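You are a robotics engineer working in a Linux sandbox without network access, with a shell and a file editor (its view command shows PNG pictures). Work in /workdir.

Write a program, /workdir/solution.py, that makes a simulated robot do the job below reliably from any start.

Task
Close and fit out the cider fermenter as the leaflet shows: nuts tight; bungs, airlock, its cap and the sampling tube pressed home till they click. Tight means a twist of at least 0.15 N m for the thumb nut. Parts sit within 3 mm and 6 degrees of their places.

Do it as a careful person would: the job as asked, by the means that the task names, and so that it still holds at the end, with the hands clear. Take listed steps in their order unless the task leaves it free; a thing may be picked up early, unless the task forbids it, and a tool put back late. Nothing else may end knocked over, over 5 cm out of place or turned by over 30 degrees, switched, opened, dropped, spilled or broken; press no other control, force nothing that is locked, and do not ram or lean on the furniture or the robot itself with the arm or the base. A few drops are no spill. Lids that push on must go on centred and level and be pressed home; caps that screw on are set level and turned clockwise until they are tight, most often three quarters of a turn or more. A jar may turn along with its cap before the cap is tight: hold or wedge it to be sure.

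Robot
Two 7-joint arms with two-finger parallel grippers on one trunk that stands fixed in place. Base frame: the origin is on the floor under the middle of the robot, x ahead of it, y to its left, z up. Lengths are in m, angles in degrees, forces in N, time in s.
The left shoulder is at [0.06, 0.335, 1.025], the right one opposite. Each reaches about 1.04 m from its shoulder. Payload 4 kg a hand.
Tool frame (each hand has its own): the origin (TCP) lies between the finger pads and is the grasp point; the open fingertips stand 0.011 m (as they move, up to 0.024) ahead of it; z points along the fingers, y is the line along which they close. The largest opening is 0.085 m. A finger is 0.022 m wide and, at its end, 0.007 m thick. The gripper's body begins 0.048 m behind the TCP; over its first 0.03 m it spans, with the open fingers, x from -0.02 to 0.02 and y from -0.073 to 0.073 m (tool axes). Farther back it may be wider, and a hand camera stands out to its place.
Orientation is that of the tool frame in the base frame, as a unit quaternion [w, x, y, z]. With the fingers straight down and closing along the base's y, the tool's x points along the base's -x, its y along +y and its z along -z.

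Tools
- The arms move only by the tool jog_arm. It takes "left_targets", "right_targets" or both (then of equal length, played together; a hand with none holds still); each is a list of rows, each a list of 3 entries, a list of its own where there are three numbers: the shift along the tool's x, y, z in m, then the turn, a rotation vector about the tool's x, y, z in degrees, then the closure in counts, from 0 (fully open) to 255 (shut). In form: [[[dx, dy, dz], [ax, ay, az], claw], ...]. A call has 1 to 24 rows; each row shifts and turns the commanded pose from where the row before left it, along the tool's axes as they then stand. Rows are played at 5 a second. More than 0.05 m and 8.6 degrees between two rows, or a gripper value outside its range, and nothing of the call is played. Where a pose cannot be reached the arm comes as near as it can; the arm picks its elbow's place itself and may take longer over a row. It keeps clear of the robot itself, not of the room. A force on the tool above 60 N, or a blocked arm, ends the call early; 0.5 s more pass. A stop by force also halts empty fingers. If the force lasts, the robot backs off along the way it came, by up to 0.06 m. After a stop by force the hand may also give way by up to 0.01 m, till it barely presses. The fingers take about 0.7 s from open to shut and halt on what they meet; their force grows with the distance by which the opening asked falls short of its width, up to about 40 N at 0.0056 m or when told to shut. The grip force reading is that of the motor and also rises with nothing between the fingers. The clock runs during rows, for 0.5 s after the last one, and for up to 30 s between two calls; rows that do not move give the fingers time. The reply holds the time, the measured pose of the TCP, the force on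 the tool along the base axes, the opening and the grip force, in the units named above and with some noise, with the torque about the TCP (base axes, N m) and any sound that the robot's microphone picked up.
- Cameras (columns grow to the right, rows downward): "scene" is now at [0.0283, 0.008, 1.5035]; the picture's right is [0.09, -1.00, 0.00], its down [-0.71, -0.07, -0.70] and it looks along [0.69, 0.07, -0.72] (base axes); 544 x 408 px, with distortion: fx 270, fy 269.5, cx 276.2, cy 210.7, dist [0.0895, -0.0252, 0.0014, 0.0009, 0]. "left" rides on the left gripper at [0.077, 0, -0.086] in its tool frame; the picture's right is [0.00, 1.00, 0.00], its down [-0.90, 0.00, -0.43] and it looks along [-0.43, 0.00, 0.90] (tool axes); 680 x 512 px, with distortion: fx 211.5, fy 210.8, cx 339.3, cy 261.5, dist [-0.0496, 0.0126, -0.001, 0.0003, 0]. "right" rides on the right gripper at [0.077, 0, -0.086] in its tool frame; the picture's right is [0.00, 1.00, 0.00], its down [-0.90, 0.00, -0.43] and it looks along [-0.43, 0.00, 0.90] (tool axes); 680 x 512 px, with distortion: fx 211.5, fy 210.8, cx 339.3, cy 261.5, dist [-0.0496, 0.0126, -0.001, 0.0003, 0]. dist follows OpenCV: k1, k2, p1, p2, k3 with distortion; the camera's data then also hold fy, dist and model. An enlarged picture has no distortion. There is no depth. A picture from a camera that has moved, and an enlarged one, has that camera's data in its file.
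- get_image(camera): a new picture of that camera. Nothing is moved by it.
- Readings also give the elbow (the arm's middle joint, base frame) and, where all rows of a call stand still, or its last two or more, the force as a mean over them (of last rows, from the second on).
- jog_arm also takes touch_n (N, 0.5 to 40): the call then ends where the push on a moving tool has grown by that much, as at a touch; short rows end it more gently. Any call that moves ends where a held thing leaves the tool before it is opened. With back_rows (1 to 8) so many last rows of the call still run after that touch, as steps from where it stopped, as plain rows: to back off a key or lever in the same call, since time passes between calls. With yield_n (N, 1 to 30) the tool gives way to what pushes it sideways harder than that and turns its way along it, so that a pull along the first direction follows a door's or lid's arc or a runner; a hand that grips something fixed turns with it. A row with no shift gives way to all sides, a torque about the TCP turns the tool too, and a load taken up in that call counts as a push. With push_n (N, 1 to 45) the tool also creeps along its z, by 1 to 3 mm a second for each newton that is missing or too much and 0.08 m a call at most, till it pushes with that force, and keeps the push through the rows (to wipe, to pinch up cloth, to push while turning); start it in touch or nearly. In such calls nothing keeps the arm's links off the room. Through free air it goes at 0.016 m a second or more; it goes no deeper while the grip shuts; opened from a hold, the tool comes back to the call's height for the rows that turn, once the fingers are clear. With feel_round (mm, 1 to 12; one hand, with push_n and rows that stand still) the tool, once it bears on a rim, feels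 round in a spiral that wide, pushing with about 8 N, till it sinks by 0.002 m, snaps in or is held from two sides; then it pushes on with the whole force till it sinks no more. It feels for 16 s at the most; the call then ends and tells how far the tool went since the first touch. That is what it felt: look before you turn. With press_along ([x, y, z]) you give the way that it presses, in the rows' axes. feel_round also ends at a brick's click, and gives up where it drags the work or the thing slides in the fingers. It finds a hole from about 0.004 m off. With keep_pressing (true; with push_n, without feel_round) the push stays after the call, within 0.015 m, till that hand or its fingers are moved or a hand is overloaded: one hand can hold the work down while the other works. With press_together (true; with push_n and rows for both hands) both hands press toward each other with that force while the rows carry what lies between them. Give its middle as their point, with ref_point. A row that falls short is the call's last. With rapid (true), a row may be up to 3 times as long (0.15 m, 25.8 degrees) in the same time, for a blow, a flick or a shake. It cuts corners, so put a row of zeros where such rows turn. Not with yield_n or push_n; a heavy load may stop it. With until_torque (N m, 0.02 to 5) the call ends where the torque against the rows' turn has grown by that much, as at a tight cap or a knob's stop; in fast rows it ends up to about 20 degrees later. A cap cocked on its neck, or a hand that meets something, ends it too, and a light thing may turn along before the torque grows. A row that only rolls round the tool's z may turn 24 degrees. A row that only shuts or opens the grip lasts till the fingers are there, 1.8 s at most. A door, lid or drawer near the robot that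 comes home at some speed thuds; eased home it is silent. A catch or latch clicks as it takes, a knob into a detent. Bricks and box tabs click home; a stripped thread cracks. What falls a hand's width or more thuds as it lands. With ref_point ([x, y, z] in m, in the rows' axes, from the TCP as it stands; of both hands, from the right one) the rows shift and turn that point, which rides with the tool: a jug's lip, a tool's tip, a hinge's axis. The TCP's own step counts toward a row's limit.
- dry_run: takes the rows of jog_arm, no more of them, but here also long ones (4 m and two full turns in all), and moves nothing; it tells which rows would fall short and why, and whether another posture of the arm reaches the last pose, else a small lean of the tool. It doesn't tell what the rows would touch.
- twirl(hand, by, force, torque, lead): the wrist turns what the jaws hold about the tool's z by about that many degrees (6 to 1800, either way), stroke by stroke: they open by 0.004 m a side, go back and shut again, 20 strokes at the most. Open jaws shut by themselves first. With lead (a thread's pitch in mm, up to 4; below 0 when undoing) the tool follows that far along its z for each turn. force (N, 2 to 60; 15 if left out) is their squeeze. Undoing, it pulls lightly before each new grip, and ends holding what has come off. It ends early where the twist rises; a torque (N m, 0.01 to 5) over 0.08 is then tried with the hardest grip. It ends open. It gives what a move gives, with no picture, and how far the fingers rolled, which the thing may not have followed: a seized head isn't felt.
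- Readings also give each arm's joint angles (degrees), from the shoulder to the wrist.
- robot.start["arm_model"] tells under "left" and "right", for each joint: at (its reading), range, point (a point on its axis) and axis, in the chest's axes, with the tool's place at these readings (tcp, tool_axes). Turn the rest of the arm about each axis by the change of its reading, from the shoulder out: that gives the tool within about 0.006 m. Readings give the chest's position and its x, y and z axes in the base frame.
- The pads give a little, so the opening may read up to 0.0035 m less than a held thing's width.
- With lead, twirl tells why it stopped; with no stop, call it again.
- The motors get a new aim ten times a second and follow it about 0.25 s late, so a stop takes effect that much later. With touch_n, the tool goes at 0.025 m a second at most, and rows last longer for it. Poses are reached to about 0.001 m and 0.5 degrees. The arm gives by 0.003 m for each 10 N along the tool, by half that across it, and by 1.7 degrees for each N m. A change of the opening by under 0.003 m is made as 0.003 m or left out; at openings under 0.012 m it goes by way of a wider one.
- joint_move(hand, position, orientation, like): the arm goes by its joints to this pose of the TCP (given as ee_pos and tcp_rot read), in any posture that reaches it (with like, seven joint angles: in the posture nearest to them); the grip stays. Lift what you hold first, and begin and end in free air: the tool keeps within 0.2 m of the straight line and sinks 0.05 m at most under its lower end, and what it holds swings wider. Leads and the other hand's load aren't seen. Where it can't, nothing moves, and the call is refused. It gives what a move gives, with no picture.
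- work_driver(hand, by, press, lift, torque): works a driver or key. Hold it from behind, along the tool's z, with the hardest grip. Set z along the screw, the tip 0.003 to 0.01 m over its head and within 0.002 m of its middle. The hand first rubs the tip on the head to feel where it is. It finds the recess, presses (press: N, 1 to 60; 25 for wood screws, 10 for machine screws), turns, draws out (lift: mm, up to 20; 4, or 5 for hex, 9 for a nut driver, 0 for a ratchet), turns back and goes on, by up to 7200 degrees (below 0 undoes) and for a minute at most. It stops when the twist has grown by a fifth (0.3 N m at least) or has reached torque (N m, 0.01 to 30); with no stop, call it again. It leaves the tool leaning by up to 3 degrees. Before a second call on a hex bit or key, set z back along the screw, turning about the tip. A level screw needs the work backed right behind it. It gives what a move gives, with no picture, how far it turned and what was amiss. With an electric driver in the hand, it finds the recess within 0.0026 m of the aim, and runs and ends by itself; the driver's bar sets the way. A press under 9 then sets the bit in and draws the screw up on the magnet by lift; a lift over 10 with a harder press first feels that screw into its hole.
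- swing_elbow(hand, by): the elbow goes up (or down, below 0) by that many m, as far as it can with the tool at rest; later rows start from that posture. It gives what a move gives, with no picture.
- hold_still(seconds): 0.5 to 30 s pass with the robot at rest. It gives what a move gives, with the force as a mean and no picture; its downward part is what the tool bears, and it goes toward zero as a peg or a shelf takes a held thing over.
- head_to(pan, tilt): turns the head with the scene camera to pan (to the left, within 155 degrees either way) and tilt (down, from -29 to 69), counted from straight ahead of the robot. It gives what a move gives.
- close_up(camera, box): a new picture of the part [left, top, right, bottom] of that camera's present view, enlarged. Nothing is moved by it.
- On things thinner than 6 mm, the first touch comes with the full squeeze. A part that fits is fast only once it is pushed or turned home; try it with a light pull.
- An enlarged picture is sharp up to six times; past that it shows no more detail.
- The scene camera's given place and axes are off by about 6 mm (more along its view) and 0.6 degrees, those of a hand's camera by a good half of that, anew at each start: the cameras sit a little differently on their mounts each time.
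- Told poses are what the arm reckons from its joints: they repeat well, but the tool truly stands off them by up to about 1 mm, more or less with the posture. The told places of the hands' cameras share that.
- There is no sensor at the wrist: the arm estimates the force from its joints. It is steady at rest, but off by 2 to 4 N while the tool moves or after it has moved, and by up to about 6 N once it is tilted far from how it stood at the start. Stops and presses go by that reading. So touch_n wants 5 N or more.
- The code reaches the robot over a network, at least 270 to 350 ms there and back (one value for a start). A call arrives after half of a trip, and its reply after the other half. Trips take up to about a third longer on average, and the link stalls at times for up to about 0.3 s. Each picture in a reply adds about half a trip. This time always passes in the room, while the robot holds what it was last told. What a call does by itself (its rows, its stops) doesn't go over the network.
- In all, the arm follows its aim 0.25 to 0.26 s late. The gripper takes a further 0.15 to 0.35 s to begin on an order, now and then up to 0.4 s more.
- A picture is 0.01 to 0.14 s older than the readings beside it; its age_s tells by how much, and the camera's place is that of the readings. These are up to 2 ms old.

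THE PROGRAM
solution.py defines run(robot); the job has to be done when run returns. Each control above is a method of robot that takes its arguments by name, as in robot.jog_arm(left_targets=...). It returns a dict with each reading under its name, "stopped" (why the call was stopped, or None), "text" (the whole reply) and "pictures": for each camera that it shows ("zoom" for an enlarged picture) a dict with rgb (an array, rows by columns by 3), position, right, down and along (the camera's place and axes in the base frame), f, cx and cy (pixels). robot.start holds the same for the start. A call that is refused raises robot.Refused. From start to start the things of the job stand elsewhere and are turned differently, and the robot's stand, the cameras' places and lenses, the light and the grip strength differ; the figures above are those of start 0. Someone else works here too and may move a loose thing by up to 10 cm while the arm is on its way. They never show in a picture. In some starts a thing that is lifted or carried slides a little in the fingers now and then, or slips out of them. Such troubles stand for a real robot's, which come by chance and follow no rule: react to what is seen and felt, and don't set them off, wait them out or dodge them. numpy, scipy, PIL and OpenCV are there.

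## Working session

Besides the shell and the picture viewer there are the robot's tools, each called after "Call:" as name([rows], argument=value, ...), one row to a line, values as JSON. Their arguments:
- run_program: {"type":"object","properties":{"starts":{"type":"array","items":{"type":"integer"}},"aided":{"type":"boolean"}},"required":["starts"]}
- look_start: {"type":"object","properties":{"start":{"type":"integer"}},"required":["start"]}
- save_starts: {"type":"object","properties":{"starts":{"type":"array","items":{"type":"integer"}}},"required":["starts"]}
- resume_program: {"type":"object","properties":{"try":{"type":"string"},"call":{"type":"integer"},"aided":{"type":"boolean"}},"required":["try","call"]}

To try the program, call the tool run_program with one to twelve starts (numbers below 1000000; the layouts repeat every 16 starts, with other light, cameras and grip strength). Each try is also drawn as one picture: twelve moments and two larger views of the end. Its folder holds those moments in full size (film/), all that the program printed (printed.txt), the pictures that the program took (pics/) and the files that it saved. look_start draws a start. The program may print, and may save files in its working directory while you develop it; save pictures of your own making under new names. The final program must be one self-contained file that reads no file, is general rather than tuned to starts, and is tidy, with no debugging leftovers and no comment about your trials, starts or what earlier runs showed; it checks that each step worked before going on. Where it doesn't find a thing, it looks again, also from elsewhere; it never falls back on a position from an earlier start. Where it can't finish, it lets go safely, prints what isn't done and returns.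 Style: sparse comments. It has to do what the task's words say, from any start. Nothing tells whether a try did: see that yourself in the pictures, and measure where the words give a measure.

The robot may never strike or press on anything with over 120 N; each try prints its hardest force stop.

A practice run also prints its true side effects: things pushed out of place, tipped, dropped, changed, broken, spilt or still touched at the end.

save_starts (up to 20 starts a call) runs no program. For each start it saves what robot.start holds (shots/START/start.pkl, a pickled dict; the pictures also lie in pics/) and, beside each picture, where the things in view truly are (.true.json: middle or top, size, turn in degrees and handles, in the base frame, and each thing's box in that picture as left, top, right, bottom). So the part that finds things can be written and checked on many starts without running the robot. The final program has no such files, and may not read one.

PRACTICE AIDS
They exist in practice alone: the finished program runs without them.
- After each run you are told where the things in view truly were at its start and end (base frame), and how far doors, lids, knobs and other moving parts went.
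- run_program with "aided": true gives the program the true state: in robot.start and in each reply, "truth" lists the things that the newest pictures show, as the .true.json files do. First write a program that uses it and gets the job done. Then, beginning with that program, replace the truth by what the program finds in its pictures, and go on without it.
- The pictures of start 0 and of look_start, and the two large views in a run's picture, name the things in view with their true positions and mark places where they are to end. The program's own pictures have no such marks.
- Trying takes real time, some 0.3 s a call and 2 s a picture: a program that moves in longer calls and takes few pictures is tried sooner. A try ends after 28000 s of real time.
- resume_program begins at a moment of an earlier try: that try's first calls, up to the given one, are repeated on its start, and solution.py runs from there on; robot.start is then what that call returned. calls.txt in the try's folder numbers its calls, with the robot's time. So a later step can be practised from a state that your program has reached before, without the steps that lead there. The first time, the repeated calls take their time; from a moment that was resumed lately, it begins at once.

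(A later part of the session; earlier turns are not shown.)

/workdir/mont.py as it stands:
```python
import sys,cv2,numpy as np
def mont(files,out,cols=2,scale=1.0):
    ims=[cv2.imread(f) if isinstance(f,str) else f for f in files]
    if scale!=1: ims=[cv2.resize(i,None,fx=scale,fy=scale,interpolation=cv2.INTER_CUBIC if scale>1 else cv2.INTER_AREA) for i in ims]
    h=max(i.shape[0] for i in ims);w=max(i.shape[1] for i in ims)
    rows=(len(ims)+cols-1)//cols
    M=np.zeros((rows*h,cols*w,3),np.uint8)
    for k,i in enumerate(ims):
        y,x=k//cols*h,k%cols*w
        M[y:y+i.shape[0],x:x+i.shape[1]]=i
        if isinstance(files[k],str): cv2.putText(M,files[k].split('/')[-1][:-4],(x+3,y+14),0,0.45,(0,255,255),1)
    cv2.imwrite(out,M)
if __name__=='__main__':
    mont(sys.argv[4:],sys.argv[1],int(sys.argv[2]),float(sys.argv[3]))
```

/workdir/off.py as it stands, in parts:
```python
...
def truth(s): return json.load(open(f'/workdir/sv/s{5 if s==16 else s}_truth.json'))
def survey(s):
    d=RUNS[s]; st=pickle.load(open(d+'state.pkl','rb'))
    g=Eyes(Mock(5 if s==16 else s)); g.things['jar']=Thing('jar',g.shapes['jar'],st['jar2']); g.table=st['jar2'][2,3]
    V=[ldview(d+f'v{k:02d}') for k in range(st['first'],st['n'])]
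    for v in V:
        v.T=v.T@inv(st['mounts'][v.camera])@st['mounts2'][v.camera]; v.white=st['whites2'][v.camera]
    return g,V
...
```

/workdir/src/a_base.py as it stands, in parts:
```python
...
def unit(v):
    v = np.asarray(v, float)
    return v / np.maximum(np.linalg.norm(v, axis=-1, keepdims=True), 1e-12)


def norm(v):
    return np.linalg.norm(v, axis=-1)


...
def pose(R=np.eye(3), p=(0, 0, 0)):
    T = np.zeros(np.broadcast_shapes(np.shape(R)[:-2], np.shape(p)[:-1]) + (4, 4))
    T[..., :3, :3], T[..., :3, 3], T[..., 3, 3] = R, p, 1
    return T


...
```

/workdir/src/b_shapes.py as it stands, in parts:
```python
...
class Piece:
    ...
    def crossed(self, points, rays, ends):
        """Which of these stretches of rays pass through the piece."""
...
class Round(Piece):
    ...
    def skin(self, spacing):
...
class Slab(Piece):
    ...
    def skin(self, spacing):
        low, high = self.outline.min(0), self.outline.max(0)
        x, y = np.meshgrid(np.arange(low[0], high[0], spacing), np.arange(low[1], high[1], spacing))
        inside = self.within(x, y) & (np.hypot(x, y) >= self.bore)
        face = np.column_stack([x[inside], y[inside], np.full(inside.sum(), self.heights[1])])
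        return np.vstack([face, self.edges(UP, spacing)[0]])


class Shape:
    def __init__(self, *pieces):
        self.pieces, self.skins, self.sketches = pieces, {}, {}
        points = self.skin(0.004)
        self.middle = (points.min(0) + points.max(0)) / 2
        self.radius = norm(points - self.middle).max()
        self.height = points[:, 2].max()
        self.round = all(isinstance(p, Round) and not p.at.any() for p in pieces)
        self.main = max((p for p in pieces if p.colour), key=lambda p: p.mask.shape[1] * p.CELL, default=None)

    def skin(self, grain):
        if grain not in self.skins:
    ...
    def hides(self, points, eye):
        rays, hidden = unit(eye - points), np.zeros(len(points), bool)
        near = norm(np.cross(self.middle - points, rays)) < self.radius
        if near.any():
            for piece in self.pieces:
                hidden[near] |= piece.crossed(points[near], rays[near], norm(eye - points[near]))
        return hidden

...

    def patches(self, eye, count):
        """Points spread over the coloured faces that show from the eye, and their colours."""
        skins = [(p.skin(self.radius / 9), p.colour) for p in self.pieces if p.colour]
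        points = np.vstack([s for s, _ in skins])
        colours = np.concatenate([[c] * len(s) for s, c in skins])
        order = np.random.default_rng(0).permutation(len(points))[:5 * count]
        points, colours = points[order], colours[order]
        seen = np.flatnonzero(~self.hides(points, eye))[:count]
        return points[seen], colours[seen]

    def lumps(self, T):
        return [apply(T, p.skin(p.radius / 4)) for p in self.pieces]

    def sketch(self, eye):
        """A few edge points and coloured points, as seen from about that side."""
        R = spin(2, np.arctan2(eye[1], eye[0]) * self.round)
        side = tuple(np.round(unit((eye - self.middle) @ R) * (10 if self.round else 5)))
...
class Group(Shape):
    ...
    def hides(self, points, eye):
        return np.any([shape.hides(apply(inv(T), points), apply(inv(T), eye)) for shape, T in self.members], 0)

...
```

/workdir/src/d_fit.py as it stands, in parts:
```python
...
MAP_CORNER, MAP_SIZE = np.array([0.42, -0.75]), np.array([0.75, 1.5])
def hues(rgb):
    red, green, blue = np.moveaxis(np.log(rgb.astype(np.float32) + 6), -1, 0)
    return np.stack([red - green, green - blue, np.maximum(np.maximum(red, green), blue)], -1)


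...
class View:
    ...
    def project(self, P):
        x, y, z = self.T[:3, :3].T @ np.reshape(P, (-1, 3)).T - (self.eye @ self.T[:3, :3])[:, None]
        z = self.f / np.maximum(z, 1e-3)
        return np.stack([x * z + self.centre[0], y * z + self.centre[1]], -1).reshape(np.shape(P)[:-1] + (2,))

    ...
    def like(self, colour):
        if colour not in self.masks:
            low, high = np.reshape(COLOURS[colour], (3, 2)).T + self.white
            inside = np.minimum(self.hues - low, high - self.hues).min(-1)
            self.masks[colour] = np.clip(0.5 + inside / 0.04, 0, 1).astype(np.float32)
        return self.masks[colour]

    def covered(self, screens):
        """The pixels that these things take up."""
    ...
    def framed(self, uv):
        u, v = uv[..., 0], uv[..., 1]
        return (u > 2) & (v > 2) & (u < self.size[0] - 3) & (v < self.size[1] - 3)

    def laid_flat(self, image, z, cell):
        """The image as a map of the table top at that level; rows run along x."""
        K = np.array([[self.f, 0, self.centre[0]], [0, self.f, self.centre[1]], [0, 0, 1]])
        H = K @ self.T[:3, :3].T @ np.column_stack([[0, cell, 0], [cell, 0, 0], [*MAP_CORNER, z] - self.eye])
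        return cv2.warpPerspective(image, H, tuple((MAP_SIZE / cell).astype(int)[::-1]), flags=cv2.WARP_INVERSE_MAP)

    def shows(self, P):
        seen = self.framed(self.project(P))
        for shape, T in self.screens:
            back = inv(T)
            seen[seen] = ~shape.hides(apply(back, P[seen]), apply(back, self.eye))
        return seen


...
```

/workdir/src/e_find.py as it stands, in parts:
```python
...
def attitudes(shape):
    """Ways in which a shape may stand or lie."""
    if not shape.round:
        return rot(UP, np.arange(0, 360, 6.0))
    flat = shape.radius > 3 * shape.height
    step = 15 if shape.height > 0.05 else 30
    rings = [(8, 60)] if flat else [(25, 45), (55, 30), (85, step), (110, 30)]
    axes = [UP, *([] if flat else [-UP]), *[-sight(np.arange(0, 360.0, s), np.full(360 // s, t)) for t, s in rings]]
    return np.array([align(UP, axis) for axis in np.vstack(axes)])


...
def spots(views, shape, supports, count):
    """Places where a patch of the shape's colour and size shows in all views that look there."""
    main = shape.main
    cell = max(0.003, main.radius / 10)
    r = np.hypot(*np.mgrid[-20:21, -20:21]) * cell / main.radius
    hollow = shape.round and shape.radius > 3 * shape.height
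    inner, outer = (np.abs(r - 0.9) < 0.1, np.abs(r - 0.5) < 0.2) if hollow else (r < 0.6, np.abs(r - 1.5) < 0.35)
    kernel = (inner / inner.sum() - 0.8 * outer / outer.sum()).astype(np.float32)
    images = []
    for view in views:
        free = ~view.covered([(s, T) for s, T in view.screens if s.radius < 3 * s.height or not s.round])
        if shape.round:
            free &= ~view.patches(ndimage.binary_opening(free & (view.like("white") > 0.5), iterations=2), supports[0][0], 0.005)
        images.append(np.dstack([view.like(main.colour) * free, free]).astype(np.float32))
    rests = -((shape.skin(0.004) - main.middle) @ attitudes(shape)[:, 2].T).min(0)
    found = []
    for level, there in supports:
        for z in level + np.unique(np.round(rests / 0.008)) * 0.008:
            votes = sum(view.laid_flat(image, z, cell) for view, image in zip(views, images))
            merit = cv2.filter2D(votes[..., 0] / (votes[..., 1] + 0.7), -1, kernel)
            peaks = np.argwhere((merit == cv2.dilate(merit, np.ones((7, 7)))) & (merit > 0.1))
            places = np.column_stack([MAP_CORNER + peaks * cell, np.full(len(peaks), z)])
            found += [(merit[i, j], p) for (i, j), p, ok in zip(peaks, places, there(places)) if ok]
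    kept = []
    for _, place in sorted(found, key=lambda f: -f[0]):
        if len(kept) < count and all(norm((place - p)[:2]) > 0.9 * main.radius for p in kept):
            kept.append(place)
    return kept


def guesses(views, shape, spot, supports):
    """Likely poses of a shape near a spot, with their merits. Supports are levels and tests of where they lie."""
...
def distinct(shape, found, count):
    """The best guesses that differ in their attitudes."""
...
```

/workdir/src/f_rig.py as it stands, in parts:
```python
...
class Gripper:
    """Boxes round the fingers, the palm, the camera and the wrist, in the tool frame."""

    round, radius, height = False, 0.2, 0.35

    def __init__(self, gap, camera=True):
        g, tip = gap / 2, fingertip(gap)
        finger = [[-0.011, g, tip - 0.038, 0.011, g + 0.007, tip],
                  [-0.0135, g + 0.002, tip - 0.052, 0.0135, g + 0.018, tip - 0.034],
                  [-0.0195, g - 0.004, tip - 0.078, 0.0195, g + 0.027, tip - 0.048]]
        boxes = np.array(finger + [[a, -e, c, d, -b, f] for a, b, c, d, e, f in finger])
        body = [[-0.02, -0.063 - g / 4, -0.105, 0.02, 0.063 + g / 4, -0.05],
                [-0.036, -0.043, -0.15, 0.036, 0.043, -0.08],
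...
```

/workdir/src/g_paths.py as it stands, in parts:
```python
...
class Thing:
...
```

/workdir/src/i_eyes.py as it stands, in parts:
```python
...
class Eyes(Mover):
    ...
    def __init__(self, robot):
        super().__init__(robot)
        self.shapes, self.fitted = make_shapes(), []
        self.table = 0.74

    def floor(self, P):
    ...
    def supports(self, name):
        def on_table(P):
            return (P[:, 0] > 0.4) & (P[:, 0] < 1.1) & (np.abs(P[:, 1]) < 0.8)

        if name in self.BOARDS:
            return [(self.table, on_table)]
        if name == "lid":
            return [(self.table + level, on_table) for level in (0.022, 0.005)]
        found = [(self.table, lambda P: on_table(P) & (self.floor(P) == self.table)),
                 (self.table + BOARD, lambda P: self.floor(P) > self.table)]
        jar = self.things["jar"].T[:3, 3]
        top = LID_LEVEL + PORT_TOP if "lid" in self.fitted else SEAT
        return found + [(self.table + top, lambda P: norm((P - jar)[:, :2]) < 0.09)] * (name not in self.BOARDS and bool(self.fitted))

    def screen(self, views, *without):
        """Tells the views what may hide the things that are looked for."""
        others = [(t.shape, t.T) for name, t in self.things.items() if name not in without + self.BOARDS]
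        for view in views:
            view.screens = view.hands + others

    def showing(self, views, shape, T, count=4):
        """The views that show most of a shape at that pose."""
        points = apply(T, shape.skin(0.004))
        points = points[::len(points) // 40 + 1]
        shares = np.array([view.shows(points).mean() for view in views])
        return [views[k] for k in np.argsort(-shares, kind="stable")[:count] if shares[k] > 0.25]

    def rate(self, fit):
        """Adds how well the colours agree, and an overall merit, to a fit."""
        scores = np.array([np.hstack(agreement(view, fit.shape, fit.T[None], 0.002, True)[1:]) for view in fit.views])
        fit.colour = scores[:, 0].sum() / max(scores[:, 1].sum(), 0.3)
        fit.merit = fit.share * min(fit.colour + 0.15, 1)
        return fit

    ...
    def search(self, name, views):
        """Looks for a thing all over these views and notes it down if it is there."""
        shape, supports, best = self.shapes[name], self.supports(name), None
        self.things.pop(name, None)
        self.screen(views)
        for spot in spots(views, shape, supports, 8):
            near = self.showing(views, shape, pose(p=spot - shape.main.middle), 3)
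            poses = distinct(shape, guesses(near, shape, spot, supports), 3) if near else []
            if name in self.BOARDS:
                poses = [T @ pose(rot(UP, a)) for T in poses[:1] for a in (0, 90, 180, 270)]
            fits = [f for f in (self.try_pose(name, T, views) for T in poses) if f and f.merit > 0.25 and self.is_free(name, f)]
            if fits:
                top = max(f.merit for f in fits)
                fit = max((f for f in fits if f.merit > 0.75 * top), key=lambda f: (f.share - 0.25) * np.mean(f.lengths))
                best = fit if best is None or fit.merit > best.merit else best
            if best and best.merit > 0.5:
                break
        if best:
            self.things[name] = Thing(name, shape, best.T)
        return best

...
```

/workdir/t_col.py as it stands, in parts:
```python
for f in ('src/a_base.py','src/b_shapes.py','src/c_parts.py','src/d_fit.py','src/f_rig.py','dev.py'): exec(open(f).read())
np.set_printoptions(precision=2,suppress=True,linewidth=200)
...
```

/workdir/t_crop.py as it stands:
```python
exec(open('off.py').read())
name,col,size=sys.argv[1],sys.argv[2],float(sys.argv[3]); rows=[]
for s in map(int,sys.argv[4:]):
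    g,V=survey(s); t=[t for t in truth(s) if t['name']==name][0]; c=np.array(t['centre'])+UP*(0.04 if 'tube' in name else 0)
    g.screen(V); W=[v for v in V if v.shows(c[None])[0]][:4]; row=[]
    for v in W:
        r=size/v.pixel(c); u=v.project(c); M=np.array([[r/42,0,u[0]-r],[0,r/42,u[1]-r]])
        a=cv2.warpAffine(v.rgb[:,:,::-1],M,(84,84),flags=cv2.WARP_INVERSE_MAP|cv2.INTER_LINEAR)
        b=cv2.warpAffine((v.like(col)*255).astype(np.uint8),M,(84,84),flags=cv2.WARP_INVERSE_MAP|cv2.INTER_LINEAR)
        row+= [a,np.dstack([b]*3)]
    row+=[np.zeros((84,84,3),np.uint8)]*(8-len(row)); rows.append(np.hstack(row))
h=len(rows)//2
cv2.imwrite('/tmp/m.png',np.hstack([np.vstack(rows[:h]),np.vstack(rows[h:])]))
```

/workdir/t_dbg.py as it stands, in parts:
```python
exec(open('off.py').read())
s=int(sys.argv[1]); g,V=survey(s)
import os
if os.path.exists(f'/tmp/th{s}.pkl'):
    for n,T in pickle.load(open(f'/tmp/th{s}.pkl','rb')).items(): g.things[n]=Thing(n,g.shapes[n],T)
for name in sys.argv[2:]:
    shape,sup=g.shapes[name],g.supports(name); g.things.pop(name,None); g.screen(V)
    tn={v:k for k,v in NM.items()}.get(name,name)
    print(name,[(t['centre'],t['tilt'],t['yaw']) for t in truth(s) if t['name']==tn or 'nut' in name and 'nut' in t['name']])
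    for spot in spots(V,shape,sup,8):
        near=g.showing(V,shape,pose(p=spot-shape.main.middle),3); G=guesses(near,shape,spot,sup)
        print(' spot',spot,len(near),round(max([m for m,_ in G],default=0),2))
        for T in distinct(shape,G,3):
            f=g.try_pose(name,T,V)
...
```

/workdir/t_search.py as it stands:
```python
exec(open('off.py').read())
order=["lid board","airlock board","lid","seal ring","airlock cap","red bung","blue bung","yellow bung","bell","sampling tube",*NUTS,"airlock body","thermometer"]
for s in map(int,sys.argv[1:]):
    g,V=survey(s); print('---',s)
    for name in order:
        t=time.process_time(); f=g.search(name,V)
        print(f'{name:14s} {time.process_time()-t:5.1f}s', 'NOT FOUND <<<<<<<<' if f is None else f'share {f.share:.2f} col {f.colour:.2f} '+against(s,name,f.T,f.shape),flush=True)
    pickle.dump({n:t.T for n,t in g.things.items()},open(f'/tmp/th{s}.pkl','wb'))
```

```bash
cd /workdir && python3 - <<'E'
s=open('src/e_find.py').read()
s=s.replace('''            free &= ~view.patches(ndimage.binary_opening(free & (view.like("white") > 0.5), iterations=2), supports[0][0], 0.005)
''','''            paper = view.patches(ndimage.binary_opening(free & (view.like("white") > 0.5), iterations=2), supports[0][0], 0.005)
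            free &= ~ndimage.binary_dilation(paper, iterations=5)
''')
s=s.replace("(votes[..., 1] + 0.7), -1, kernel)","(votes[..., 1] + 1.5), -1, kernel)").replace("(merit > 0.1))","(merit > 0.06))")
s=s.replace('''        free = ~view.covered([(s, T) for s, T in view.screens if s.radius < 3 * s.height or not s.round])''','''        free = ~view.covered([(s, T) for s, T in view.screens if not s.hollow])''')
s=s.replace('''    hollow = shape.round and shape.radius > 3 * shape.height
''','').replace("if hollow else","if shape.hollow else").replace("    flat = shape.radius > 3 * shape.height\n","").replace("if flat else","if shape.hollow else")
open('src/e_find.py','w').write(s)
s=open('src/b_shapes.py').read()
s=s.replace("        self.main = max(","        self.hollow = self.round and self.radius > 3 * self.height\n        self.main = max(")
open('src/b_shapes.py','w').write(s)
s=open('src/f_rig.py').read()
s=s.replace("    round, radius, height = False, 0.2, 0.35\n","    hollow = False\n"); open('src/f_rig.py','w').write(s)
s=open('src/i_eyes.py').read()
s=s.replace("(P[:, 0] > 0.4) & (P[:, 0] < 1.1) & (np.abs(P[:, 1]) < 0.8)","(P[:, 0] > 0.47) & (P[:, 0] < 1.05) & (np.abs(P[:, 1]) < 0.7)")
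s=s.replace("others = [(t.shape, t.T) for name, t in self.things.items() if name not in without + self.BOARDS]","others = [(self.posts.get(name, t.shape), t.T) for name, t in self.things.items() if name not in without]")
s=s.replace("        self.table = 0.74\n","        self.posts = {name: Shape(*self.shapes[name].pieces[1:]) for name in self.BOARDS}\n        self.table = 0.74\n")
old=s[s.index("        for spot in spots(views, shape, supports, 8):"):s.index("            if name in self.BOARDS:\n                poses")]
new='''        places = [(self.showing(views, shape, pose(p=spot - shape.main.middle), 3), spot) for spot in spots(views, shape, supports, 8 if shape.round else 3)]
        places = [(len(near) / (len(near) + 1), guesses(near, shape, spot, supports)) for near, spot in places if near]
        for _, found in sorted(places, key=lambda p: -p[0] * max((merit for merit, _ in p[1]), default=0))[:4]:
            poses = distinct(shape, found, 3)
'''
s=s.replace(old,new)
open('src/i_eyes.py','w').write(s)
E
(OMP_NUM_THREADS=1 timeout 570 python3 t_search.py 0 1 2 3 4 5 6 7 > /tmp/a.txt &  OMP_NUM_THREADS=1 timeout 570 python3 t_search.py 8 9 10 11 12 13 14 15 > /tmp/b.txt; wait); cat /tmp/a.txt /tmp/b.txt | grep -E "<<<|---|tube|therm|board"
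```

```text
--- 0
lid board        3.2s share 0.64 col 0.49 no truth
airlock board    2.2s share 0.56 col 0.69 no truth
seal ring        1.2s share 0.61 col 0.49 err [ 3.  -0.1 -3. ] tilt 8/8  <<<<<<<<
red bung         1.6s NOT FOUND <<<<<<<<
blue bung        1.5s share 0.34 col 0.81 err [ -128.7 -1118.1    -8.4] tilt 91/0  <<<<<<<<
bell             1.0s share 0.54 col 0.56 err [ 1.5  0.3 -3.9] tilt 180/0  <<<<<<<<
sampling tube    2.6s share 0.55 col 0.33 err [ 2.3  0.5 -0.7] tilt 1/0
thermometer      2.8s NOT FOUND <<<<<<<<
--- 1
lid board        3.6s share 0.69 col 0.56 no truth
airlock board    1.4s share 0.66 col 0.71 no truth
red bung         2.4s share 0.49 col 0.83 err [ 0.7  2.9 -1.6] tilt 13/0  <<<<<<<<
blue bung        1.5s NOT FOUND <<<<<<<<
bell             1.0s share 0.52 col 0.53 err [-0.1  0.2 -1.4] tilt 180/0  <<<<<<<<
sampling tube    2.6s share 0.55 col 0.35 err [ 0.4 -0.1  1.2] tilt 0/0
thermometer      3.0s NOT FOUND <<<<<<<<
--- 2
lid board        3.6s share 0.75 col 0.45 no truth
airlock board    1.5s share 0.69 col 0.78 no truth
blue bung        1.8s NOT FOUND <<<<<<<<
bell             1.0s share 0.56 col 0.51 err [-0.  -0.9 -1.5] tilt 179/0  <<<<<<<<
sampling tube    2.1s NOT FOUND <<<<<<<<
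airlock body     3.1s NOT FOUND <<<<<<<<
thermometer      2.7s share 0.28 col 0.81 err [-66.8 485.4 -46.8] tilt 81/180  <<<<<<<<
--- 3
lid board        3.7s share 0.74 col 0.56 no truth
airlock board    1.4s share 0.65 col 0.75 no truth
red bung         2.3s NOT FOUND <<<<<<<<
blue bung        1.7s NOT FOUND <<<<<<<<
bell             1.0s share 0.52 col 0.59 err [ 0.5  0.3 -2.3] tilt 180/0  <<<<<<<<
sampling tube    2.2s NOT FOUND <<<<<<<<
thermometer      2.5s NOT FOUND <<<<<<<<
--- 4
lid board        3.6s share 0.74 col 0.38 no truth
airlock board    1.5s share 0.63 col 0.67 no truth
blue bung        1.6s share 0.26 col 0.90 err [ -100.2 -1086.4    -5.8] tilt 166/0  <<<<<<<<
bell             1.1s share 0.54 col 0.51 err [-0.8  0.4 -0.5] tilt 179/0  <<<<<<<<
sampling tube    2.6s share 0.53 col 0.36 err [0.8 0.5 1.6] tilt 1/0
thermometer      2.9s share 0.48 col 0.42 err [0.1 0.4 2. ] tilt 81/80
--- 5
lid board        2.4s share 0.75 col 0.58 no truth
airlock board    1.9s share 0.62 col 0.77 no truth
red bung         2.3s NOT FOUND <<<<<<<<
blue bung        1.8s share 0.30 col 0.91 err [  303.8 -1164.     -8.9] tilt 91/0  <<<<<<<<
bell             1.0s share 0.56 col 0.46 err [-0.   0.1 -1.4] tilt 179/0  <<<<<<<<
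sampling tube    2.6s NOT FOUND <<<<<<<<
thermometer      2.6s NOT FOUND <<<<<<<<
--- 6
lid board        3.4s share 0.71 col 0.66 no truth
airlock board    1.4s share 0.66 col 0.71 no truth
red bung         2.0s NOT FOUND <<<<<<<<
blue bung        1.7s NOT FOUND <<<<<<<<
bell             0.9s share 0.60 col 0.60 err [ 0.6  1.2 -1.4] tilt 178/0  <<<<<<<<
sampling tube    2.7s share 0.56 col 0.47 err [1.  1.9 1.1] tilt 2/0
thermometer      3.0s share 0.55 col 0.41 err [ 0.2 -0.  -1.3] tilt 180/180
--- 7
lid board        3.9s share 0.66 col 0.56 no truth
airlock board    1.9s share 0.67 col 0.74 no truth
blue bung        1.7s NOT FOUND <<<<<<<<
bell             1.1s share 0.55 col 0.79 err [-0.1  0.1 -1.3] tilt 179/0  <<<<<<<<
sampling tube    2.2s share 0.51 col 0.40 err [2.2 1.6 1.3] tilt 3/0
thermometer      3.3s share 0.46 col 0.43 err [-0.6  1.   1.2] tilt 73/70
--- 8
lid board        2.3s share 0.77 col 0.59 no truth
airlock board    1.9s share 0.65 col 0.69 no truth
airlock cap      2.3s share 0.50 col 0.54 err [ 68.2 838.4  -2. ] tilt 3/23  <<<<<<<<
red bung         1.9s NOT FOUND <<<<<<<<
blue bung        1.4s NOT FOUND <<<<<<<<
bell             1.1s share 0.53 col 0.60 err [ 0.4 -1.  -1.5] tilt 180/0  <<<<<<<<
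sampling tube    2.6s share 0.56 col 0.43 err [1.2 0.3 1.2] tilt 2/0
thermometer      2.5s share 0.53 col 0.55 err [ 0.8 -8.8 -4.9] tilt 169/180  <<<<<<<<
--- 9
lid board        3.5s share 0.74 col 0.47 no truth
airlock board    1.3s share 0.69 col 0.71 no truth
red bung         2.3s NOT FOUND <<<<<<<<
blue bung        1.8s NOT FOUND <<<<<<<<
bell             1.0s share 0.51 col 0.53 err [ 0.1  0.6 -2.2] tilt 178/0  <<<<<<<<
sampling tube    2.4s NOT FOUND <<<<<<<<
thermometer      2.2s NOT FOUND <<<<<<<<
--- 10
lid board        3.5s share 0.71 col 0.48 no truth
airlock board    1.6s share 0.59 col 0.73 no truth
red bung         2.1s NOT FOUND <<<<<<<<
blue bung        1.5s share 0.38 col 0.88 err [  310.3 -1107.8     3.1] tilt 91/0  <<<<<<<<
sampling tube    2.3s NOT FOUND <<<<<<<<
thermometer      2.7s share 0.52 col 0.36 err [0.2 2.2 2.3] tilt 179/180
--- 11
lid board        2.3s share 0.74 col 0.53 no truth
airlock board    2.0s share 0.68 col 0.77 no truth
blue bung        1.6s share 0.25 col 0.96 err [  191.4 -1092.    -13.8] tilt 84/0  <<<<<<<<
bell             1.0s share 0.54 col 0.58 err [-0.2  0.2 -0.2] tilt 180/0  <<<<<<<<
sampling tube    2.2s share 0.51 col 0.52 err [1.3 1.1 3.6] tilt 3/0
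thermometer      2.9s NOT FOUND <<<<<<<<
--- 12
lid board        3.7s share 0.74 col 0.60 no truth
airlock board    1.6s share 0.70 col 0.78 no truth
seal ring        0.7s share 0.85 col 0.74 err [ 2.   0.5 -3.6] tilt 0/0  <<<<<<<<
blue bung        1.5s NOT FOUND <<<<<<<<
bell             1.0s share 0.54 col 0.59 err [ 1.4  0.7 -4.1] tilt 180/0  <<<<<<<<
sampling tube    2.4s share 0.57 col 0.41 err [ 1.6  2.1 -1.2] tilt 1/0
thermometer      2.8s NOT FOUND <<<<<<<<
--- 13
lid board        3.6s share 0.68 col 0.55 no truth
airlock board    1.5s share 0.69 col 0.76 no truth
blue bung        1.6s share 0.29 col 0.98 err [  164.9 -1080.2   -10.2] tilt 85/0  <<<<<<<<
bell             1.0s share 0.56 col 0.57 err [ 1.1 -0.2 -1.1] tilt 179/0  <<<<<<<<
sampling tube    2.2s share 0.53 col 0.36 err [ 1.5 -0.3  1.1] tilt 1/0
thermometer      2.3s share 0.52 col 0.41 err [1.3 0.9 0.5] tilt 77/75
--- 14
lid board        2.2s share 0.76 col 0.53 no truth
airlock board    2.0s share 0.63 col 0.79 no truth
blue bung        1.8s NOT FOUND <<<<<<<<
bell             0.9s share 0.52 col 0.54 err [ 1.1 -0.3 -2.6] tilt 179/0  <<<<<<<<
sampling tube    2.6s share 0.27 col 0.86 err [-25.3 414.9 -55.4] tilt 79/0  <<<<<<<<
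second nut       2.5s NOT FOUND <<<<<<<<
thermometer      3.0s NOT FOUND <<<<<<<<
--- 15
lid board        3.7s share 0.75 col 0.42 no truth
airlock board    1.7s share 0.60 col 0.70 no truth
red bung         2.4s NOT FOUND <<<<<<<<
blue bung        1.9s NOT FOUND <<<<<<<<
yellow bung      1.7s share 0.40 col 0.49 err [ -108.  -1092.    -11.7] tilt 91/0  <<<<<<<<
sampling tube    2.9s share 0.52 col 0.34 err [0.9 0.5 0.6] tilt 1/0
thermometer      2.8s NOT FOUND <<<<<<<<
```

```bash
cd /workdir && python3 - <<'E'
s=open('src/b_shapes.py').read()
s=s.replace("        self.hollow = self.round and self.radius > 3 * self.height\n","        self.hollow = self.round and self.radius > 3 * self.height\n")
open('src/b_shapes.py','w').write(s)
s=open('src/e_find.py').read()
s=s.replace("for s, T in view.screens if not s.hollow])","for s, T in view.screens if s.solid])")
open('src/e_find.py','w').write(s)
s=open('src/b_shapes.py').read()
s=s.replace("        self.main = max((p for p in pieces if p.colour), key=lambda p: p.mask.shape[1] * p.CELL, default=None)\n","        self.main = max((p for p in pieces if p.colour), key=lambda p: p.mask.shape[1] * p.CELL, default=None)\n        self.solid = not self.hollow and any(p.colour != \"wood\" for p in pieces)\n")
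open('src/b_shapes.py','w').write(s)
s=open('src/f_rig.py').read()
s=s.replace("    hollow = False\n","    solid = True\n"); open('src/f_rig.py','w').write(s)
E
cat > t_spot.py <<'E'
exec(open('off.py').read())
name=sys.argv[1]; ims=[]
for s in map(int,sys.argv[2:]):
    g,V=survey(s)
    for n,T in pickle.load(open(f'/tmp/th{s}.pkl','rb')).items(): g.things[n]=Thing(n,g.shapes[n],T)
    g.things.pop(name,None); g.screen(V); shape=g.shapes[name]
    t=[t for t in truth(s) if t['name']==name][0]
    S=spots(V,shape,g.supports(name),12)
    print(s,t['centre'],t['tilt'],[round(norm((p-t['centre'])[:2])*1000) for p in S])
    votes=0
    for view in V:
        free = ~view.covered([(s_, T) for s_, T in view.screens if s_.solid])
        paper = view.patches(ndimage.binary_opening(free & (view.like("white") > 0.5), iterations=2), g.table, 0.005)
        free &= ~ndimage.binary_dilation(paper, iterations=5)
        votes=votes+view.laid_flat(np.dstack([view.like(shape.main.colour) * free, free]).astype(np.float32),g.table+0.02,0.003)
    im=np.dstack([np.clip(votes[...,0]/(votes[...,1]+1.5)*400,0,255)]*3).astype(np.uint8); im[...,0]=np.maximum(im[...,0],np.minimum(votes[...,1]*20,120))
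    for p in S: cv2.circle(im,tuple(((p[:2]-MAP_CORNER)/0.003).astype(int)[::-1].tolist()),8,(0,0,255),1)
    cv2.circle(im,tuple(((np.array(t['centre'][:2])-MAP_CORNER)/0.003).astype(int)[::-1].tolist()),22,(0,255,0),1)
    ims.append(im[::-1,::-1][30:,40:-10])
cv2.imwrite('/tmp/m.png',np.vstack([np.hstack(ims[k:k+3]) for k in range(0,len(ims),3)]))
E
OMP_NUM_THREADS=1 python3 t_spot.py thermometer 0 1 2 3 5 9 11 12 14
```

```text
0 [0.69, -0.217, 0.761] 81 [54, 456, 139, 138, 92, 303, 357, 319, 411, 30, 293, 351]
1 [0.805, -0.183, 0.756] 86 [443, 368, 421, 323, 54, 407, 307, 293, 264, 273, 270, 238]
2 [0.904, -0.285, 0.798] 180 [8, 75, 290, 516, 465, 193, 90, 160, 130, 99, 197, 94]
3 [0.727, -0.146, 0.756] 86 [50, 681, 433, 213, 378, 310, 300, 422, 201, 283, 41, 224]
5 [0.638, 0.007, 0.798] 180 [7, 400, 18, 411, 714, 660, 640, 393, 373, 38, 636, 103]
9 [0.715, -0.144, 0.761] 81 [442, 819, 786, 45, 751, 765, 701, 680, 322, 2, 72, 45]
11 [0.731, -0.199, 0.761] 81 [51, 337, 417, 463, 416, 157, 368, 132, 88, 299, 453, 314]
12 [0.75, -0.14, 0.756] 75 [52, 356, 382, 145, 484, 261, 385, 330, 380, 304, 359, 346]
14 [0.925, -0.136, 0.751] 81 [427, 48, 368, 328, 336, 367, 900, 288, 841, 151, 302, 810]
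```

View /tmp/m.png

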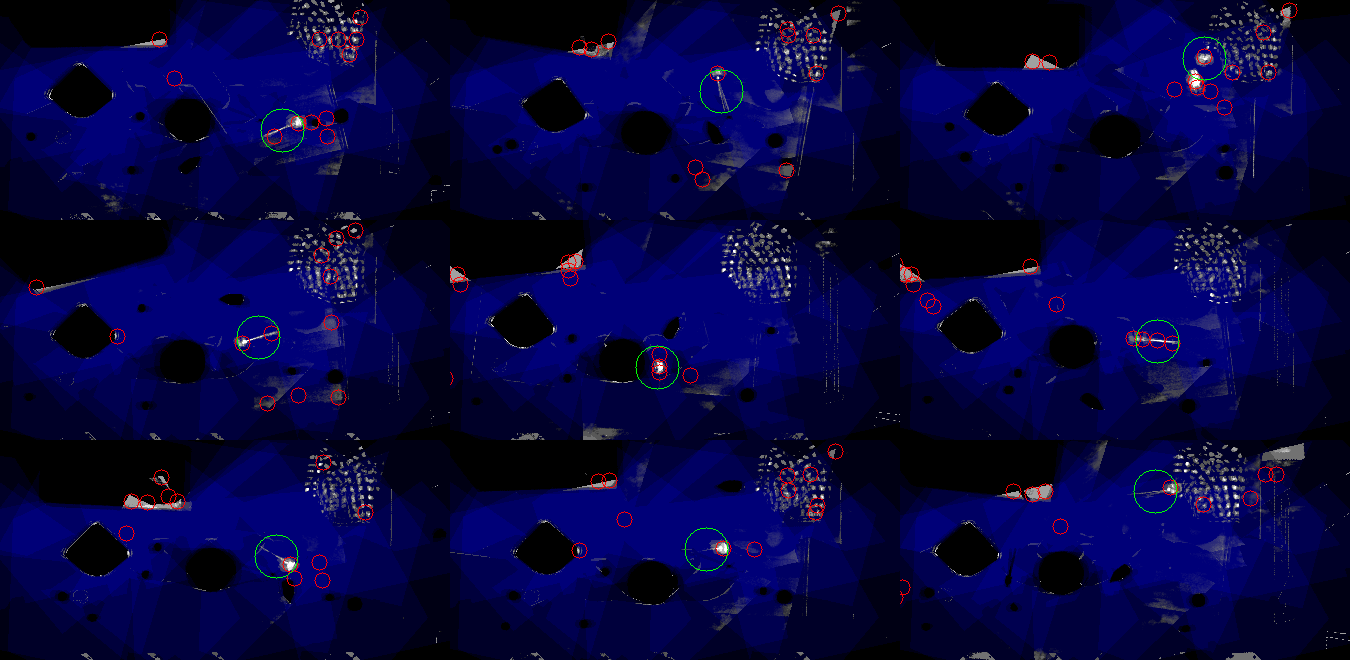

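```bash
cd /workdir && python3 - <<'E'
s=open('src/b_shapes.py').read()
old=s[s.index("    def patches(self, eye, count):"):s.index("    def lumps")]
new='''    def patches(self, eye, count):
        """Points well inside the coloured faces that show from the eye, and their colours."""
        points, colours = [], []
        for piece in (p for p in self.pieces if p.colour):
            P = np.random.default_rng(0).permutation(piece.skin(self.radius / 14))[:10 * count]
            P = P[~self.hides(P, eye)]
            rays = unit(eye - P)
            across = unit(np.cross(rays, [0.1, 0.2, 1]))
            for aside in (across, -across, np.cross(rays, across), np.cross(across, rays)):
                inside = piece.crossed(P + 0.0012 * aside - 0.02 * rays, rays, np.full(len(P), 0.03))
                P = np.where(inside[:, None], P, np.nan)
            points.append(P[np.isfinite(P[:, 0])][:count if piece is self.main else count // 2])
            colours += [piece.colour] * len(points[-1])
        return np.vstack(points), np.array(colours)

'''
s=s.replace(old,new); open('src/b_shapes.py','w').write(s)
s=open('src/i_eyes.py').read()
s=s.replace("fit.merit = fit.share * min(fit.colour + 0.15, 1)","fit.merit = fit.share * min(fit.colour + 0.45, 1) * min(fit.colour / 0.25, 1) * (0.85 if len(fit.views) == 1 else 1)")
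s=s.replace("f.merit > 0.25 and","f.merit > 0.33 and").replace("if best and best.merit > 0.5:","if best and best.merit > 0.58:")
open('src/i_eyes.py','w').write(s)
E
sed -i 's/order=.*/order=["lid board","airlock board","lid","seal ring","red bung","blue bung","yellow bung","airlock cap","bell",*NUTS,"sampling tube","airlock body","thermometer"]/' t_search.py
cat > all_search.sh <<'E'
(OMP_NUM_THREADS=1 timeout 570 python3 t_search.py 0 1 2 3 4 5 6 7 > /tmp/a.txt &  OMP_NUM_THREADS=1 timeout 570 python3 t_search.py 8 9 10 11 12 13 14 15 > /tmp/b.txt; wait); cat /tmp/a.txt /tmp/b.txt | awk '/---/{s=$2;next}{print s": "$0}' > /tmp/c.txt
E
bash all_search.sh; grep -E "<<<|therm" /tmp/c.txt | grep -v "bell .*1[78][0-9]/0"
```

```text
0: seal ring        1.1s share 0.61 col 0.64 err [ 3.  -0.1 -2.9] tilt 8/8  <<<<<<<<
0: thermometer      3.5s share 0.50 col 0.67 err [ 0.9  1.6 -0.1] tilt 84/81
1: thermometer      3.5s share 0.56 col 0.46 err [ 0.1 -0.3 -0. ] tilt 86/86
2: thermometer      3.3s share 0.61 col 0.32 err [ 0.3 -1.  -1.2] tilt 180/180
3: seal ring        1.2s NOT FOUND <<<<<<<<
3: thermometer      2.9s share 0.59 col 0.45 err [ 0.5  0.5 -1.5] tilt 87/86
4: thermometer      3.0s share 0.43 col 0.48 err [-0.2  0.4  1.6] tilt 81/80
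5: thermometer      3.3s share 0.51 col 0.35 err [-0.1  0.7  1.4] tilt 180/180
6: thermometer      2.8s share 0.54 col 0.37 err [ 0.2 -0.1 -1.2] tilt 180/180
7: thermometer      2.8s share 0.53 col 0.53 err [-0.5  0.8  1.8] tilt 73/70
8: airlock cap      2.9s NOT FOUND <<<<<<<<
8: sampling tube    2.4s share 0.44 col 0.76 err [ 2.3 -3.4  1.2] tilt 5/0  <<<<<<<<
8: thermometer      3.1s share 0.43 col 0.64 err [  1.  -12.8   5.5] tilt 166/180  <<<<<<<<
9: thermometer      3.0s share 0.55 col 0.43 err [ 1.2 -0.9 -0.4] tilt 81/81
10: thermometer      3.1s share 0.49 col 0.53 err [-1.4  9.5  2. ] tilt 170/180  <<<<<<<<
11: thermometer      2.9s NOT FOUND <<<<<<<<
12: seal ring        0.8s share 0.85 col 0.96 err [ 2.   0.5 -3.6] tilt 0/0  <<<<<<<<
12: first nut        2.0s share 0.58 col 0.86 err [-0.  -0.7 -5.3] tilt 5/0  <<<<<<<<
12: thermometer      3.2s share 0.51 col 0.45 err [ 0.8  0.6 -2.3] tilt 75/75
13: thermometer      2.8s share 0.53 col 0.59 err [1.  0.2 0.6] tilt 76/75
14: thermometer      3.2s share 0.53 col 0.51 err [ 2.  -0.2 -0.4] tilt 80/81
15: thermometer      2.5s share 0.61 col 0.56 err [-0.1  0.2  1.7] tilt 80/77
```

```bash
cd /workdir && export OMP_NUM_THREADS=1; python3 t_dbg.py 3 "seal ring" | cut -c1-170 | head -6; python3 t_dbg.py 8 "airlock cap" | cut -c1-170 | head -9;  python3 t_dbg.py 11 thermometer | cut -c1-170 | head -5; python3 t_dbg.py 10 thermometer | cut -c1-170 | head -5;  python3 t_dbg.py 8 thermometer | cut -c1-170 | head -5
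```

```text
seal ring [([0.812, -0.285, 0.754], 9, 66.0)]
 spot [ 0.8123 -0.2852  0.7482] 3 1.46
      [ 0.8124 -0.2852  0.7529] [ 0.8116 -0.2844  0.7496] tilt 12 az -12 sh 0.52 col 0.88 [0.46 0.54 0.51 0.55] False
 spot [ 0.8787 -0.2068  0.7482] 3 0.1
      [ 0.8652 -0.2022  0.7529] [ 0.8632 -0.1982  0.7496] tilt 13 az 105 sh 0.10 col 0.15 [0.08 0.1  0.12 0.13] False
 spot [ 0.8908 -0.3335  0.7482] 3 0.1
airlock cap [([0.532, -0.405, 0.759], 23, -170.0)]
 spot [ 0.972  -0.312   0.7563] 3 0.22
      [ 0.9652 -0.3223  0.7632] [ 0.9674 -0.3203  0.7574] tilt 61 az -7 sh 0.25 col 0.35 [0.16 0.22 0.35 0.28] False
      [ 0.9823 -0.3257  0.7622] [ 0.9819 -0.3257  0.7689] tilt 120 az -173 sh 0.27 col 0.29 [0.36 0.19 0.24] True
      [ 0.9617 -0.3223  0.7632] [ 0.9591 -0.3237  0.7598] tilt 45 az 148 sh 0.18 col 0.25 [0.12 0.23 0.22 0.16] True
 spot [ 0.849  -0.408   0.7643] 3 0.24
      [ 0.849  -0.4011  0.7631] [ 0.8528 -0.4059  0.7557] tilt 61 az 30 sh 0.27 col 0.42 [0.3  0.25 0.22 0.3 ] False
      [ 0.8456 -0.4011  0.7632] [ 0.8453 -0.402   0.7649] tilt 55 az -115 sh 0.22 col 0.33 [0.24 0.2  0.15 0.28] True
      [ 0.8387 -0.4183  0.7608] [ 0.8445 -0.4007  0.7513] tilt 73 az -11 sh 0.27 col 0.30 [0.28 0.33 0.14 0.31] False
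thermometer [([0.731, -0.199, 0.761], 81, -29.0)]
 spot [ 0.705  -0.243   0.7677] 3 0.44
      [ 0.7309 -0.1981  0.7666] [ 0.7307 -0.1994  0.7631] tilt 82 az -123 sh 0.48 col 0.64 [0.47 0.52 0.45 0.49] True
      [ 0.7154 -0.293   0.7666] [ 0.7117 -0.2981  0.7652] tilt 83 az 102 sh 0.19 col 0.43 [0.2  0.13 0.19 0.25] True
      [ 0.755  -0.2564  0.7666] [ 0.7574 -0.2583  0.7604] tilt 79 az 163 sh 0.14 col 0.59 [0.1  0.15 0.13 0.17] True
thermometer [([0.516, -0.065, 0.798], 180, -57.0)]
 spot [ 0.522  -0.069   0.7486] 3 0.32
      [ 0.516  -0.063   0.7986] [ 0.5146 -0.0555  0.8   ] tilt 170 az -81 sh 0.49 col 0.53 [0.51 0.49 0.37 0.76] True
      [ 0.5026 -0.116   0.7555] [ 0.5058 -0.1189  0.7403] tilt 81 az 80 sh 0.25 col 0.46 [0.24 0.19 0.34] False
      [ 0.5026 -0.019   0.7555] [ 0.5082 -0.0126  0.7501] tilt 90 az -81 sh 0.25 col 0.49 [0.49 0.17 0.18 0.17] False
thermometer [([0.563, -0.222, 0.808], 180, 133.0)]
 spot [ 0.558  -0.228   0.7663] 3 0.41
      [ 0.564  -0.225   0.8083] [ 0.564  -0.2348  0.8135] tilt 166 az 95 sh 0.43 col 0.64 [0.47 0.45 0.35 0.44] True
      [ 0.5356 -0.278   0.7652] [ 0.5373 -0.2789  0.7527] tilt 83 az 70 sh 0.19 col 0.48 [0.14 0.2  0.2  0.19] True
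      [ 0.6029 -0.2021  0.7652] [ 0.6033 -0.1975  0.7521] tilt 84 az -149 sh 0.13 col 0.58 [0.11 0.13 0.14 0.14] True
```

```bash
cd /workdir && export OMP_NUM_THREADS=1; python3 t_crop.py "airlock cap" red 0.04 8 0 9 10; cp /tmp/m.png /tmp/m1.png; python3 - <<'E'
exec(open('/workdir/off.py').read())
g,V=survey(8)
for v in V:
    c=np.array([0.532,-0.405,0.765])
    if v.shows(c[None])[0]:
        u=v.project(c).astype(int); print(v.camera,v.rgb[u[1],u[0]],v.hues[u[1],u[0]]-v.white,v.white)
ims=[]
for f in ('runs/006_start10/bell0_0','runs/006_start10/bell0_1','runs/006_start14/bell0_0','runs/006_start14/bell0_1'):
    import os
    print(os.path.exists(f+'.png'))
E
ls runs/006_start10 | tr '\n' ' '
```

```text
right [132  33  29] [ 1.3473  0.0481 -0.2335] [0.0173 0.0732 5.1535]
right [140  45  44] [ 1.0606 -0.0732 -0.1837] [0.0173 0.0732 5.1535]
False
False
False
False
airboard_0.json airboard_0.png airboard_1.json airboard_1.png airlock_bell3_0.json airlock_bell3_0.png airlock_bell3_1.json airlock_bell3_1.png airlock_body10_1.json airlock_body10_1.png airlock_cap11_0.json airlock_cap11_0.png airlock_cap11_1.json airlock_cap11_1.png blue_bung8_0.json blue_bung8_0.png blue_bung8_1.json blue_bung8_1.png calls.txt film film.png grip0_0.json grip0_0.png grip0_30.json grip0_30.png grip0_85.json grip0_85.png grip1_0.json grip1_0.png grip1_30.json grip1_30.png grip1_85.json grip1_85.png jarleft0.json jarleft0.png jarleft1.json jarleft1.png jarleft2.json jarleft2.png jarright0.json jarright0.png jarright1.json jarright1.png jarright2.json jarright2.png lidboard_0.json lidboard_0.png lidboard_1.json lidboard_1.png log.txt pics printed.txt red_bung_0.json red_bung_0.png red_bung_1.json red_bung_1.png sampling_tube12_0.json sampling_tube12_0.png sampling_tube12_1.json sampling_tube12_1.png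 seal_ring1_0.json seal_ring1_0.png seal_ring1_1.json seal_ring1_1.png solution.py thermometer4_0.json thermometer4_0.png thermometer4_1.json thermometer4_1.png thumb_nut5_0.json thumb_nut5_0.png thumb_nut5_1.json thumb_nut5_1.png thumb_nut6_0.json thumb_nut6_0.png thumb_nut6_1.json thumb_nut6_1.png truth.json tubetop_0.json tubetop_0.png tubetop_1.json tubetop_1.png yellow_bung9_0.json yellow_bung9_0.png yellow_bung9_1.json yellow_bung9_1.png 
```

View /tmp/m1.png

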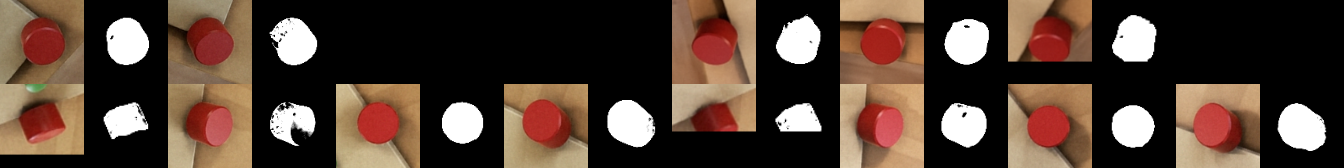

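```bash
cd /workdir && export OMP_NUM_THREADS=1; python3 - <<'E'
exec(open('/workdir/off.py').read())
g,V=survey(8)
for v in V:
    c=np.array([0.532,-0.405,0.765])
    if v.shows(c[None])[0]:
        u=v.project(c).astype(int); p=v.patches(ndimage.binary_opening((v.like("white") > 0.5), iterations=2), g.table, 0.005); print('paper at cap',p[u[1],u[0]])
E
ls runs/006_start14/*bell*png; python3 mont.py /tmp/m.png 4 0.5 runs/006_start14/*bell*_?.png runs/006_start10/airlock_bell3_?.png
```

```text
paper at cap False
paper at cap False
runs/006_start14/airlock_bell3_0.png
runs/006_start14/airlock_bell3_1.png
```

View /tmp/m.png

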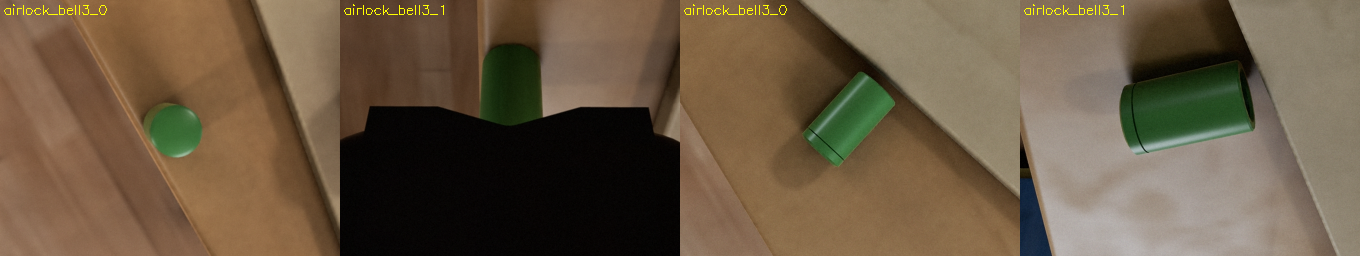

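```bash
cd /workdir && export OMP_NUM_THREADS=1; python3 t_dbg.py 8 "airlock cap" | cut -c1-170 | grep -A3 "spot \[ 0.5"; python3 t_spot.py "airlock cap" 8 8 8; python3 - <<'E'
exec(open('/workdir/off.py').read())
print({n:T[:3,3] for n,T in pickle.load(open('/tmp/th8.pkl','rb')).items()})
E
```

```text
8 [0.532, -0.405, 0.759] 23 [450, 317, 452, 472, 434, 443, 363, 496, 420, 441, 364, 315]
8 [0.532, -0.405, 0.759] 23 [450, 317, 452, 472, 434, 443, 363, 496, 420, 441, 364, 315]
8 [0.532, -0.405, 0.759] 23 [450, 317, 452, 472, 434, 443, 363, 496, 420, 441, 364, 315]
{'jar': array([0.6642, 0.0297, 0.7403]), 'lid board': array([0.6959, 0.3285, 0.7385]), 'airlock board': array([ 0.6727, -0.2787,  0.7386]), 'lid': array([0.7259, 0.3287, 0.762 ]), 'seal ring': array([ 0.77  , -0.3688,  0.748 ]), 'red bung': array([0.6007, 0.4336, 0.7507]), 'blue bung': array([0.6012, 0.3818, 0.7514]), 'yellow bung': array([0.5211, 0.3966, 0.7408]), 'bell': array([ 0.6315, -0.39  ,  0.7824]), 'first nut': array([0.5968, 0.1862, 0.7412]), 'second nut': array([0.8084, 0.1518, 0.7395]), 'sampling tube': array([ 0.6769, -0.1904,  0.7514]), 'airlock body': array([ 0.7095, -0.2103,  0.7653]), 'thermometer': array([ 0.5651, -0.2487,  0.8698])}
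```

```bash
cd /workdir && export OMP_NUM_THREADS=1; python3 - <<'E'
exec(open('/workdir/off.py').read())
g,V=survey(8)
for n,T in pickle.load(open('/tmp/th8.pkl','rb')).items(): g.things[n]=Thing(n,g.shapes[n],T)
g.screen(V)
c=np.array([0.532,-0.405,0.765])
for k,v in enumerate(V):
    if v.framed(v.project(c)):
        u=v.project(c).astype(int); print(k,u,[int(v.covered([x])[u[1],u[0]]) for x in v.screens], v.like('red')[u[1],u[0]])
        free = ~v.covered([(s_, T) for s_, T in v.screens if s_.solid])
        paper = v.patches(ndimage.binary_opening(free & (v.like("white") > 0.5), iterations=2), g.table, 0.005); print(paper[u[1],u[0]])
S=spots(V,g.shapes['airlock cap'],g.supports('airlock cap'),40); print([round(norm((p-c)[:2])*1000) for p in S])
E
```

```text
6 [404 370] [0, 0, 0, 0, 0, 0, 0, 0, 0, 0, 0, 0, 0, 0, 0, 0] 1.0
False
7 [269 353] [0, 0, 0, 0, 0, 0, 0, 0, 0, 0, 0, 0, 0, 0, 0, 0] 1.0
False
[450, 317, 452, 472, 434, 443, 363, 496, 420, 441, 364, 315, 503, 386, 371, 452, 417, 473, 501, 392, 391, 343, 478, 384, 427]
```

```bash
cd /workdir && export OMP_NUM_THREADS=1; python3 - <<'E'
exec(open('/workdir/off.py').read())
g,V=survey(8)
for n,T in pickle.load(open('/tmp/th8.pkl','rb')).items(): g.things[n]=Thing(n,g.shapes[n],T)
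g.screen(V)
c=np.array([0.532,-0.405,0.765]); i,j=((c[:2]-MAP_CORNER)/0.003).astype(int)
for k,v in enumerate(V):
    free = ~v.covered([(s_, T) for s_, T in v.screens if s_.solid])
    paper = v.patches(ndimage.binary_opening(free & (v.like("white") > 0.5), iterations=2), g.table, 0.005)
    f2=free&~ndimage.binary_dilation(paper, iterations=5)
    print(k,v.laid_flat(np.dstack([v.like('red')*f2,f2,free]).astype(np.float32),0.76,0.003)[i,j],end='; ')
print([(l,t(c[None])) for l,t in g.supports('airlock cap')])
E
```

```text
0 [0. 0. 0.]; 1 [0. 0. 0.]; 2 [0. 0. 0.]; 3 [0. 0. 0.]; 4 [0. 0. 0.]; 5 [0. 0. 0.]; 6 [1. 1. 1.]; 7 [1. 1. 1.]; 8 [0. 0. 0.]; 9 [0. 0. 0.]; 10 [0. 0. 0.]; 11 [0. 0. 0.]; 12 [0. 0. 0.]; 13 [0. 0. 0.]; 14 [0. 0. 0.]; 15 [0. 0. 0.]; [(np.float64(0.7403362112920767), array([False])), (np.float64(0.7503362112920767), array([ True]))]
```

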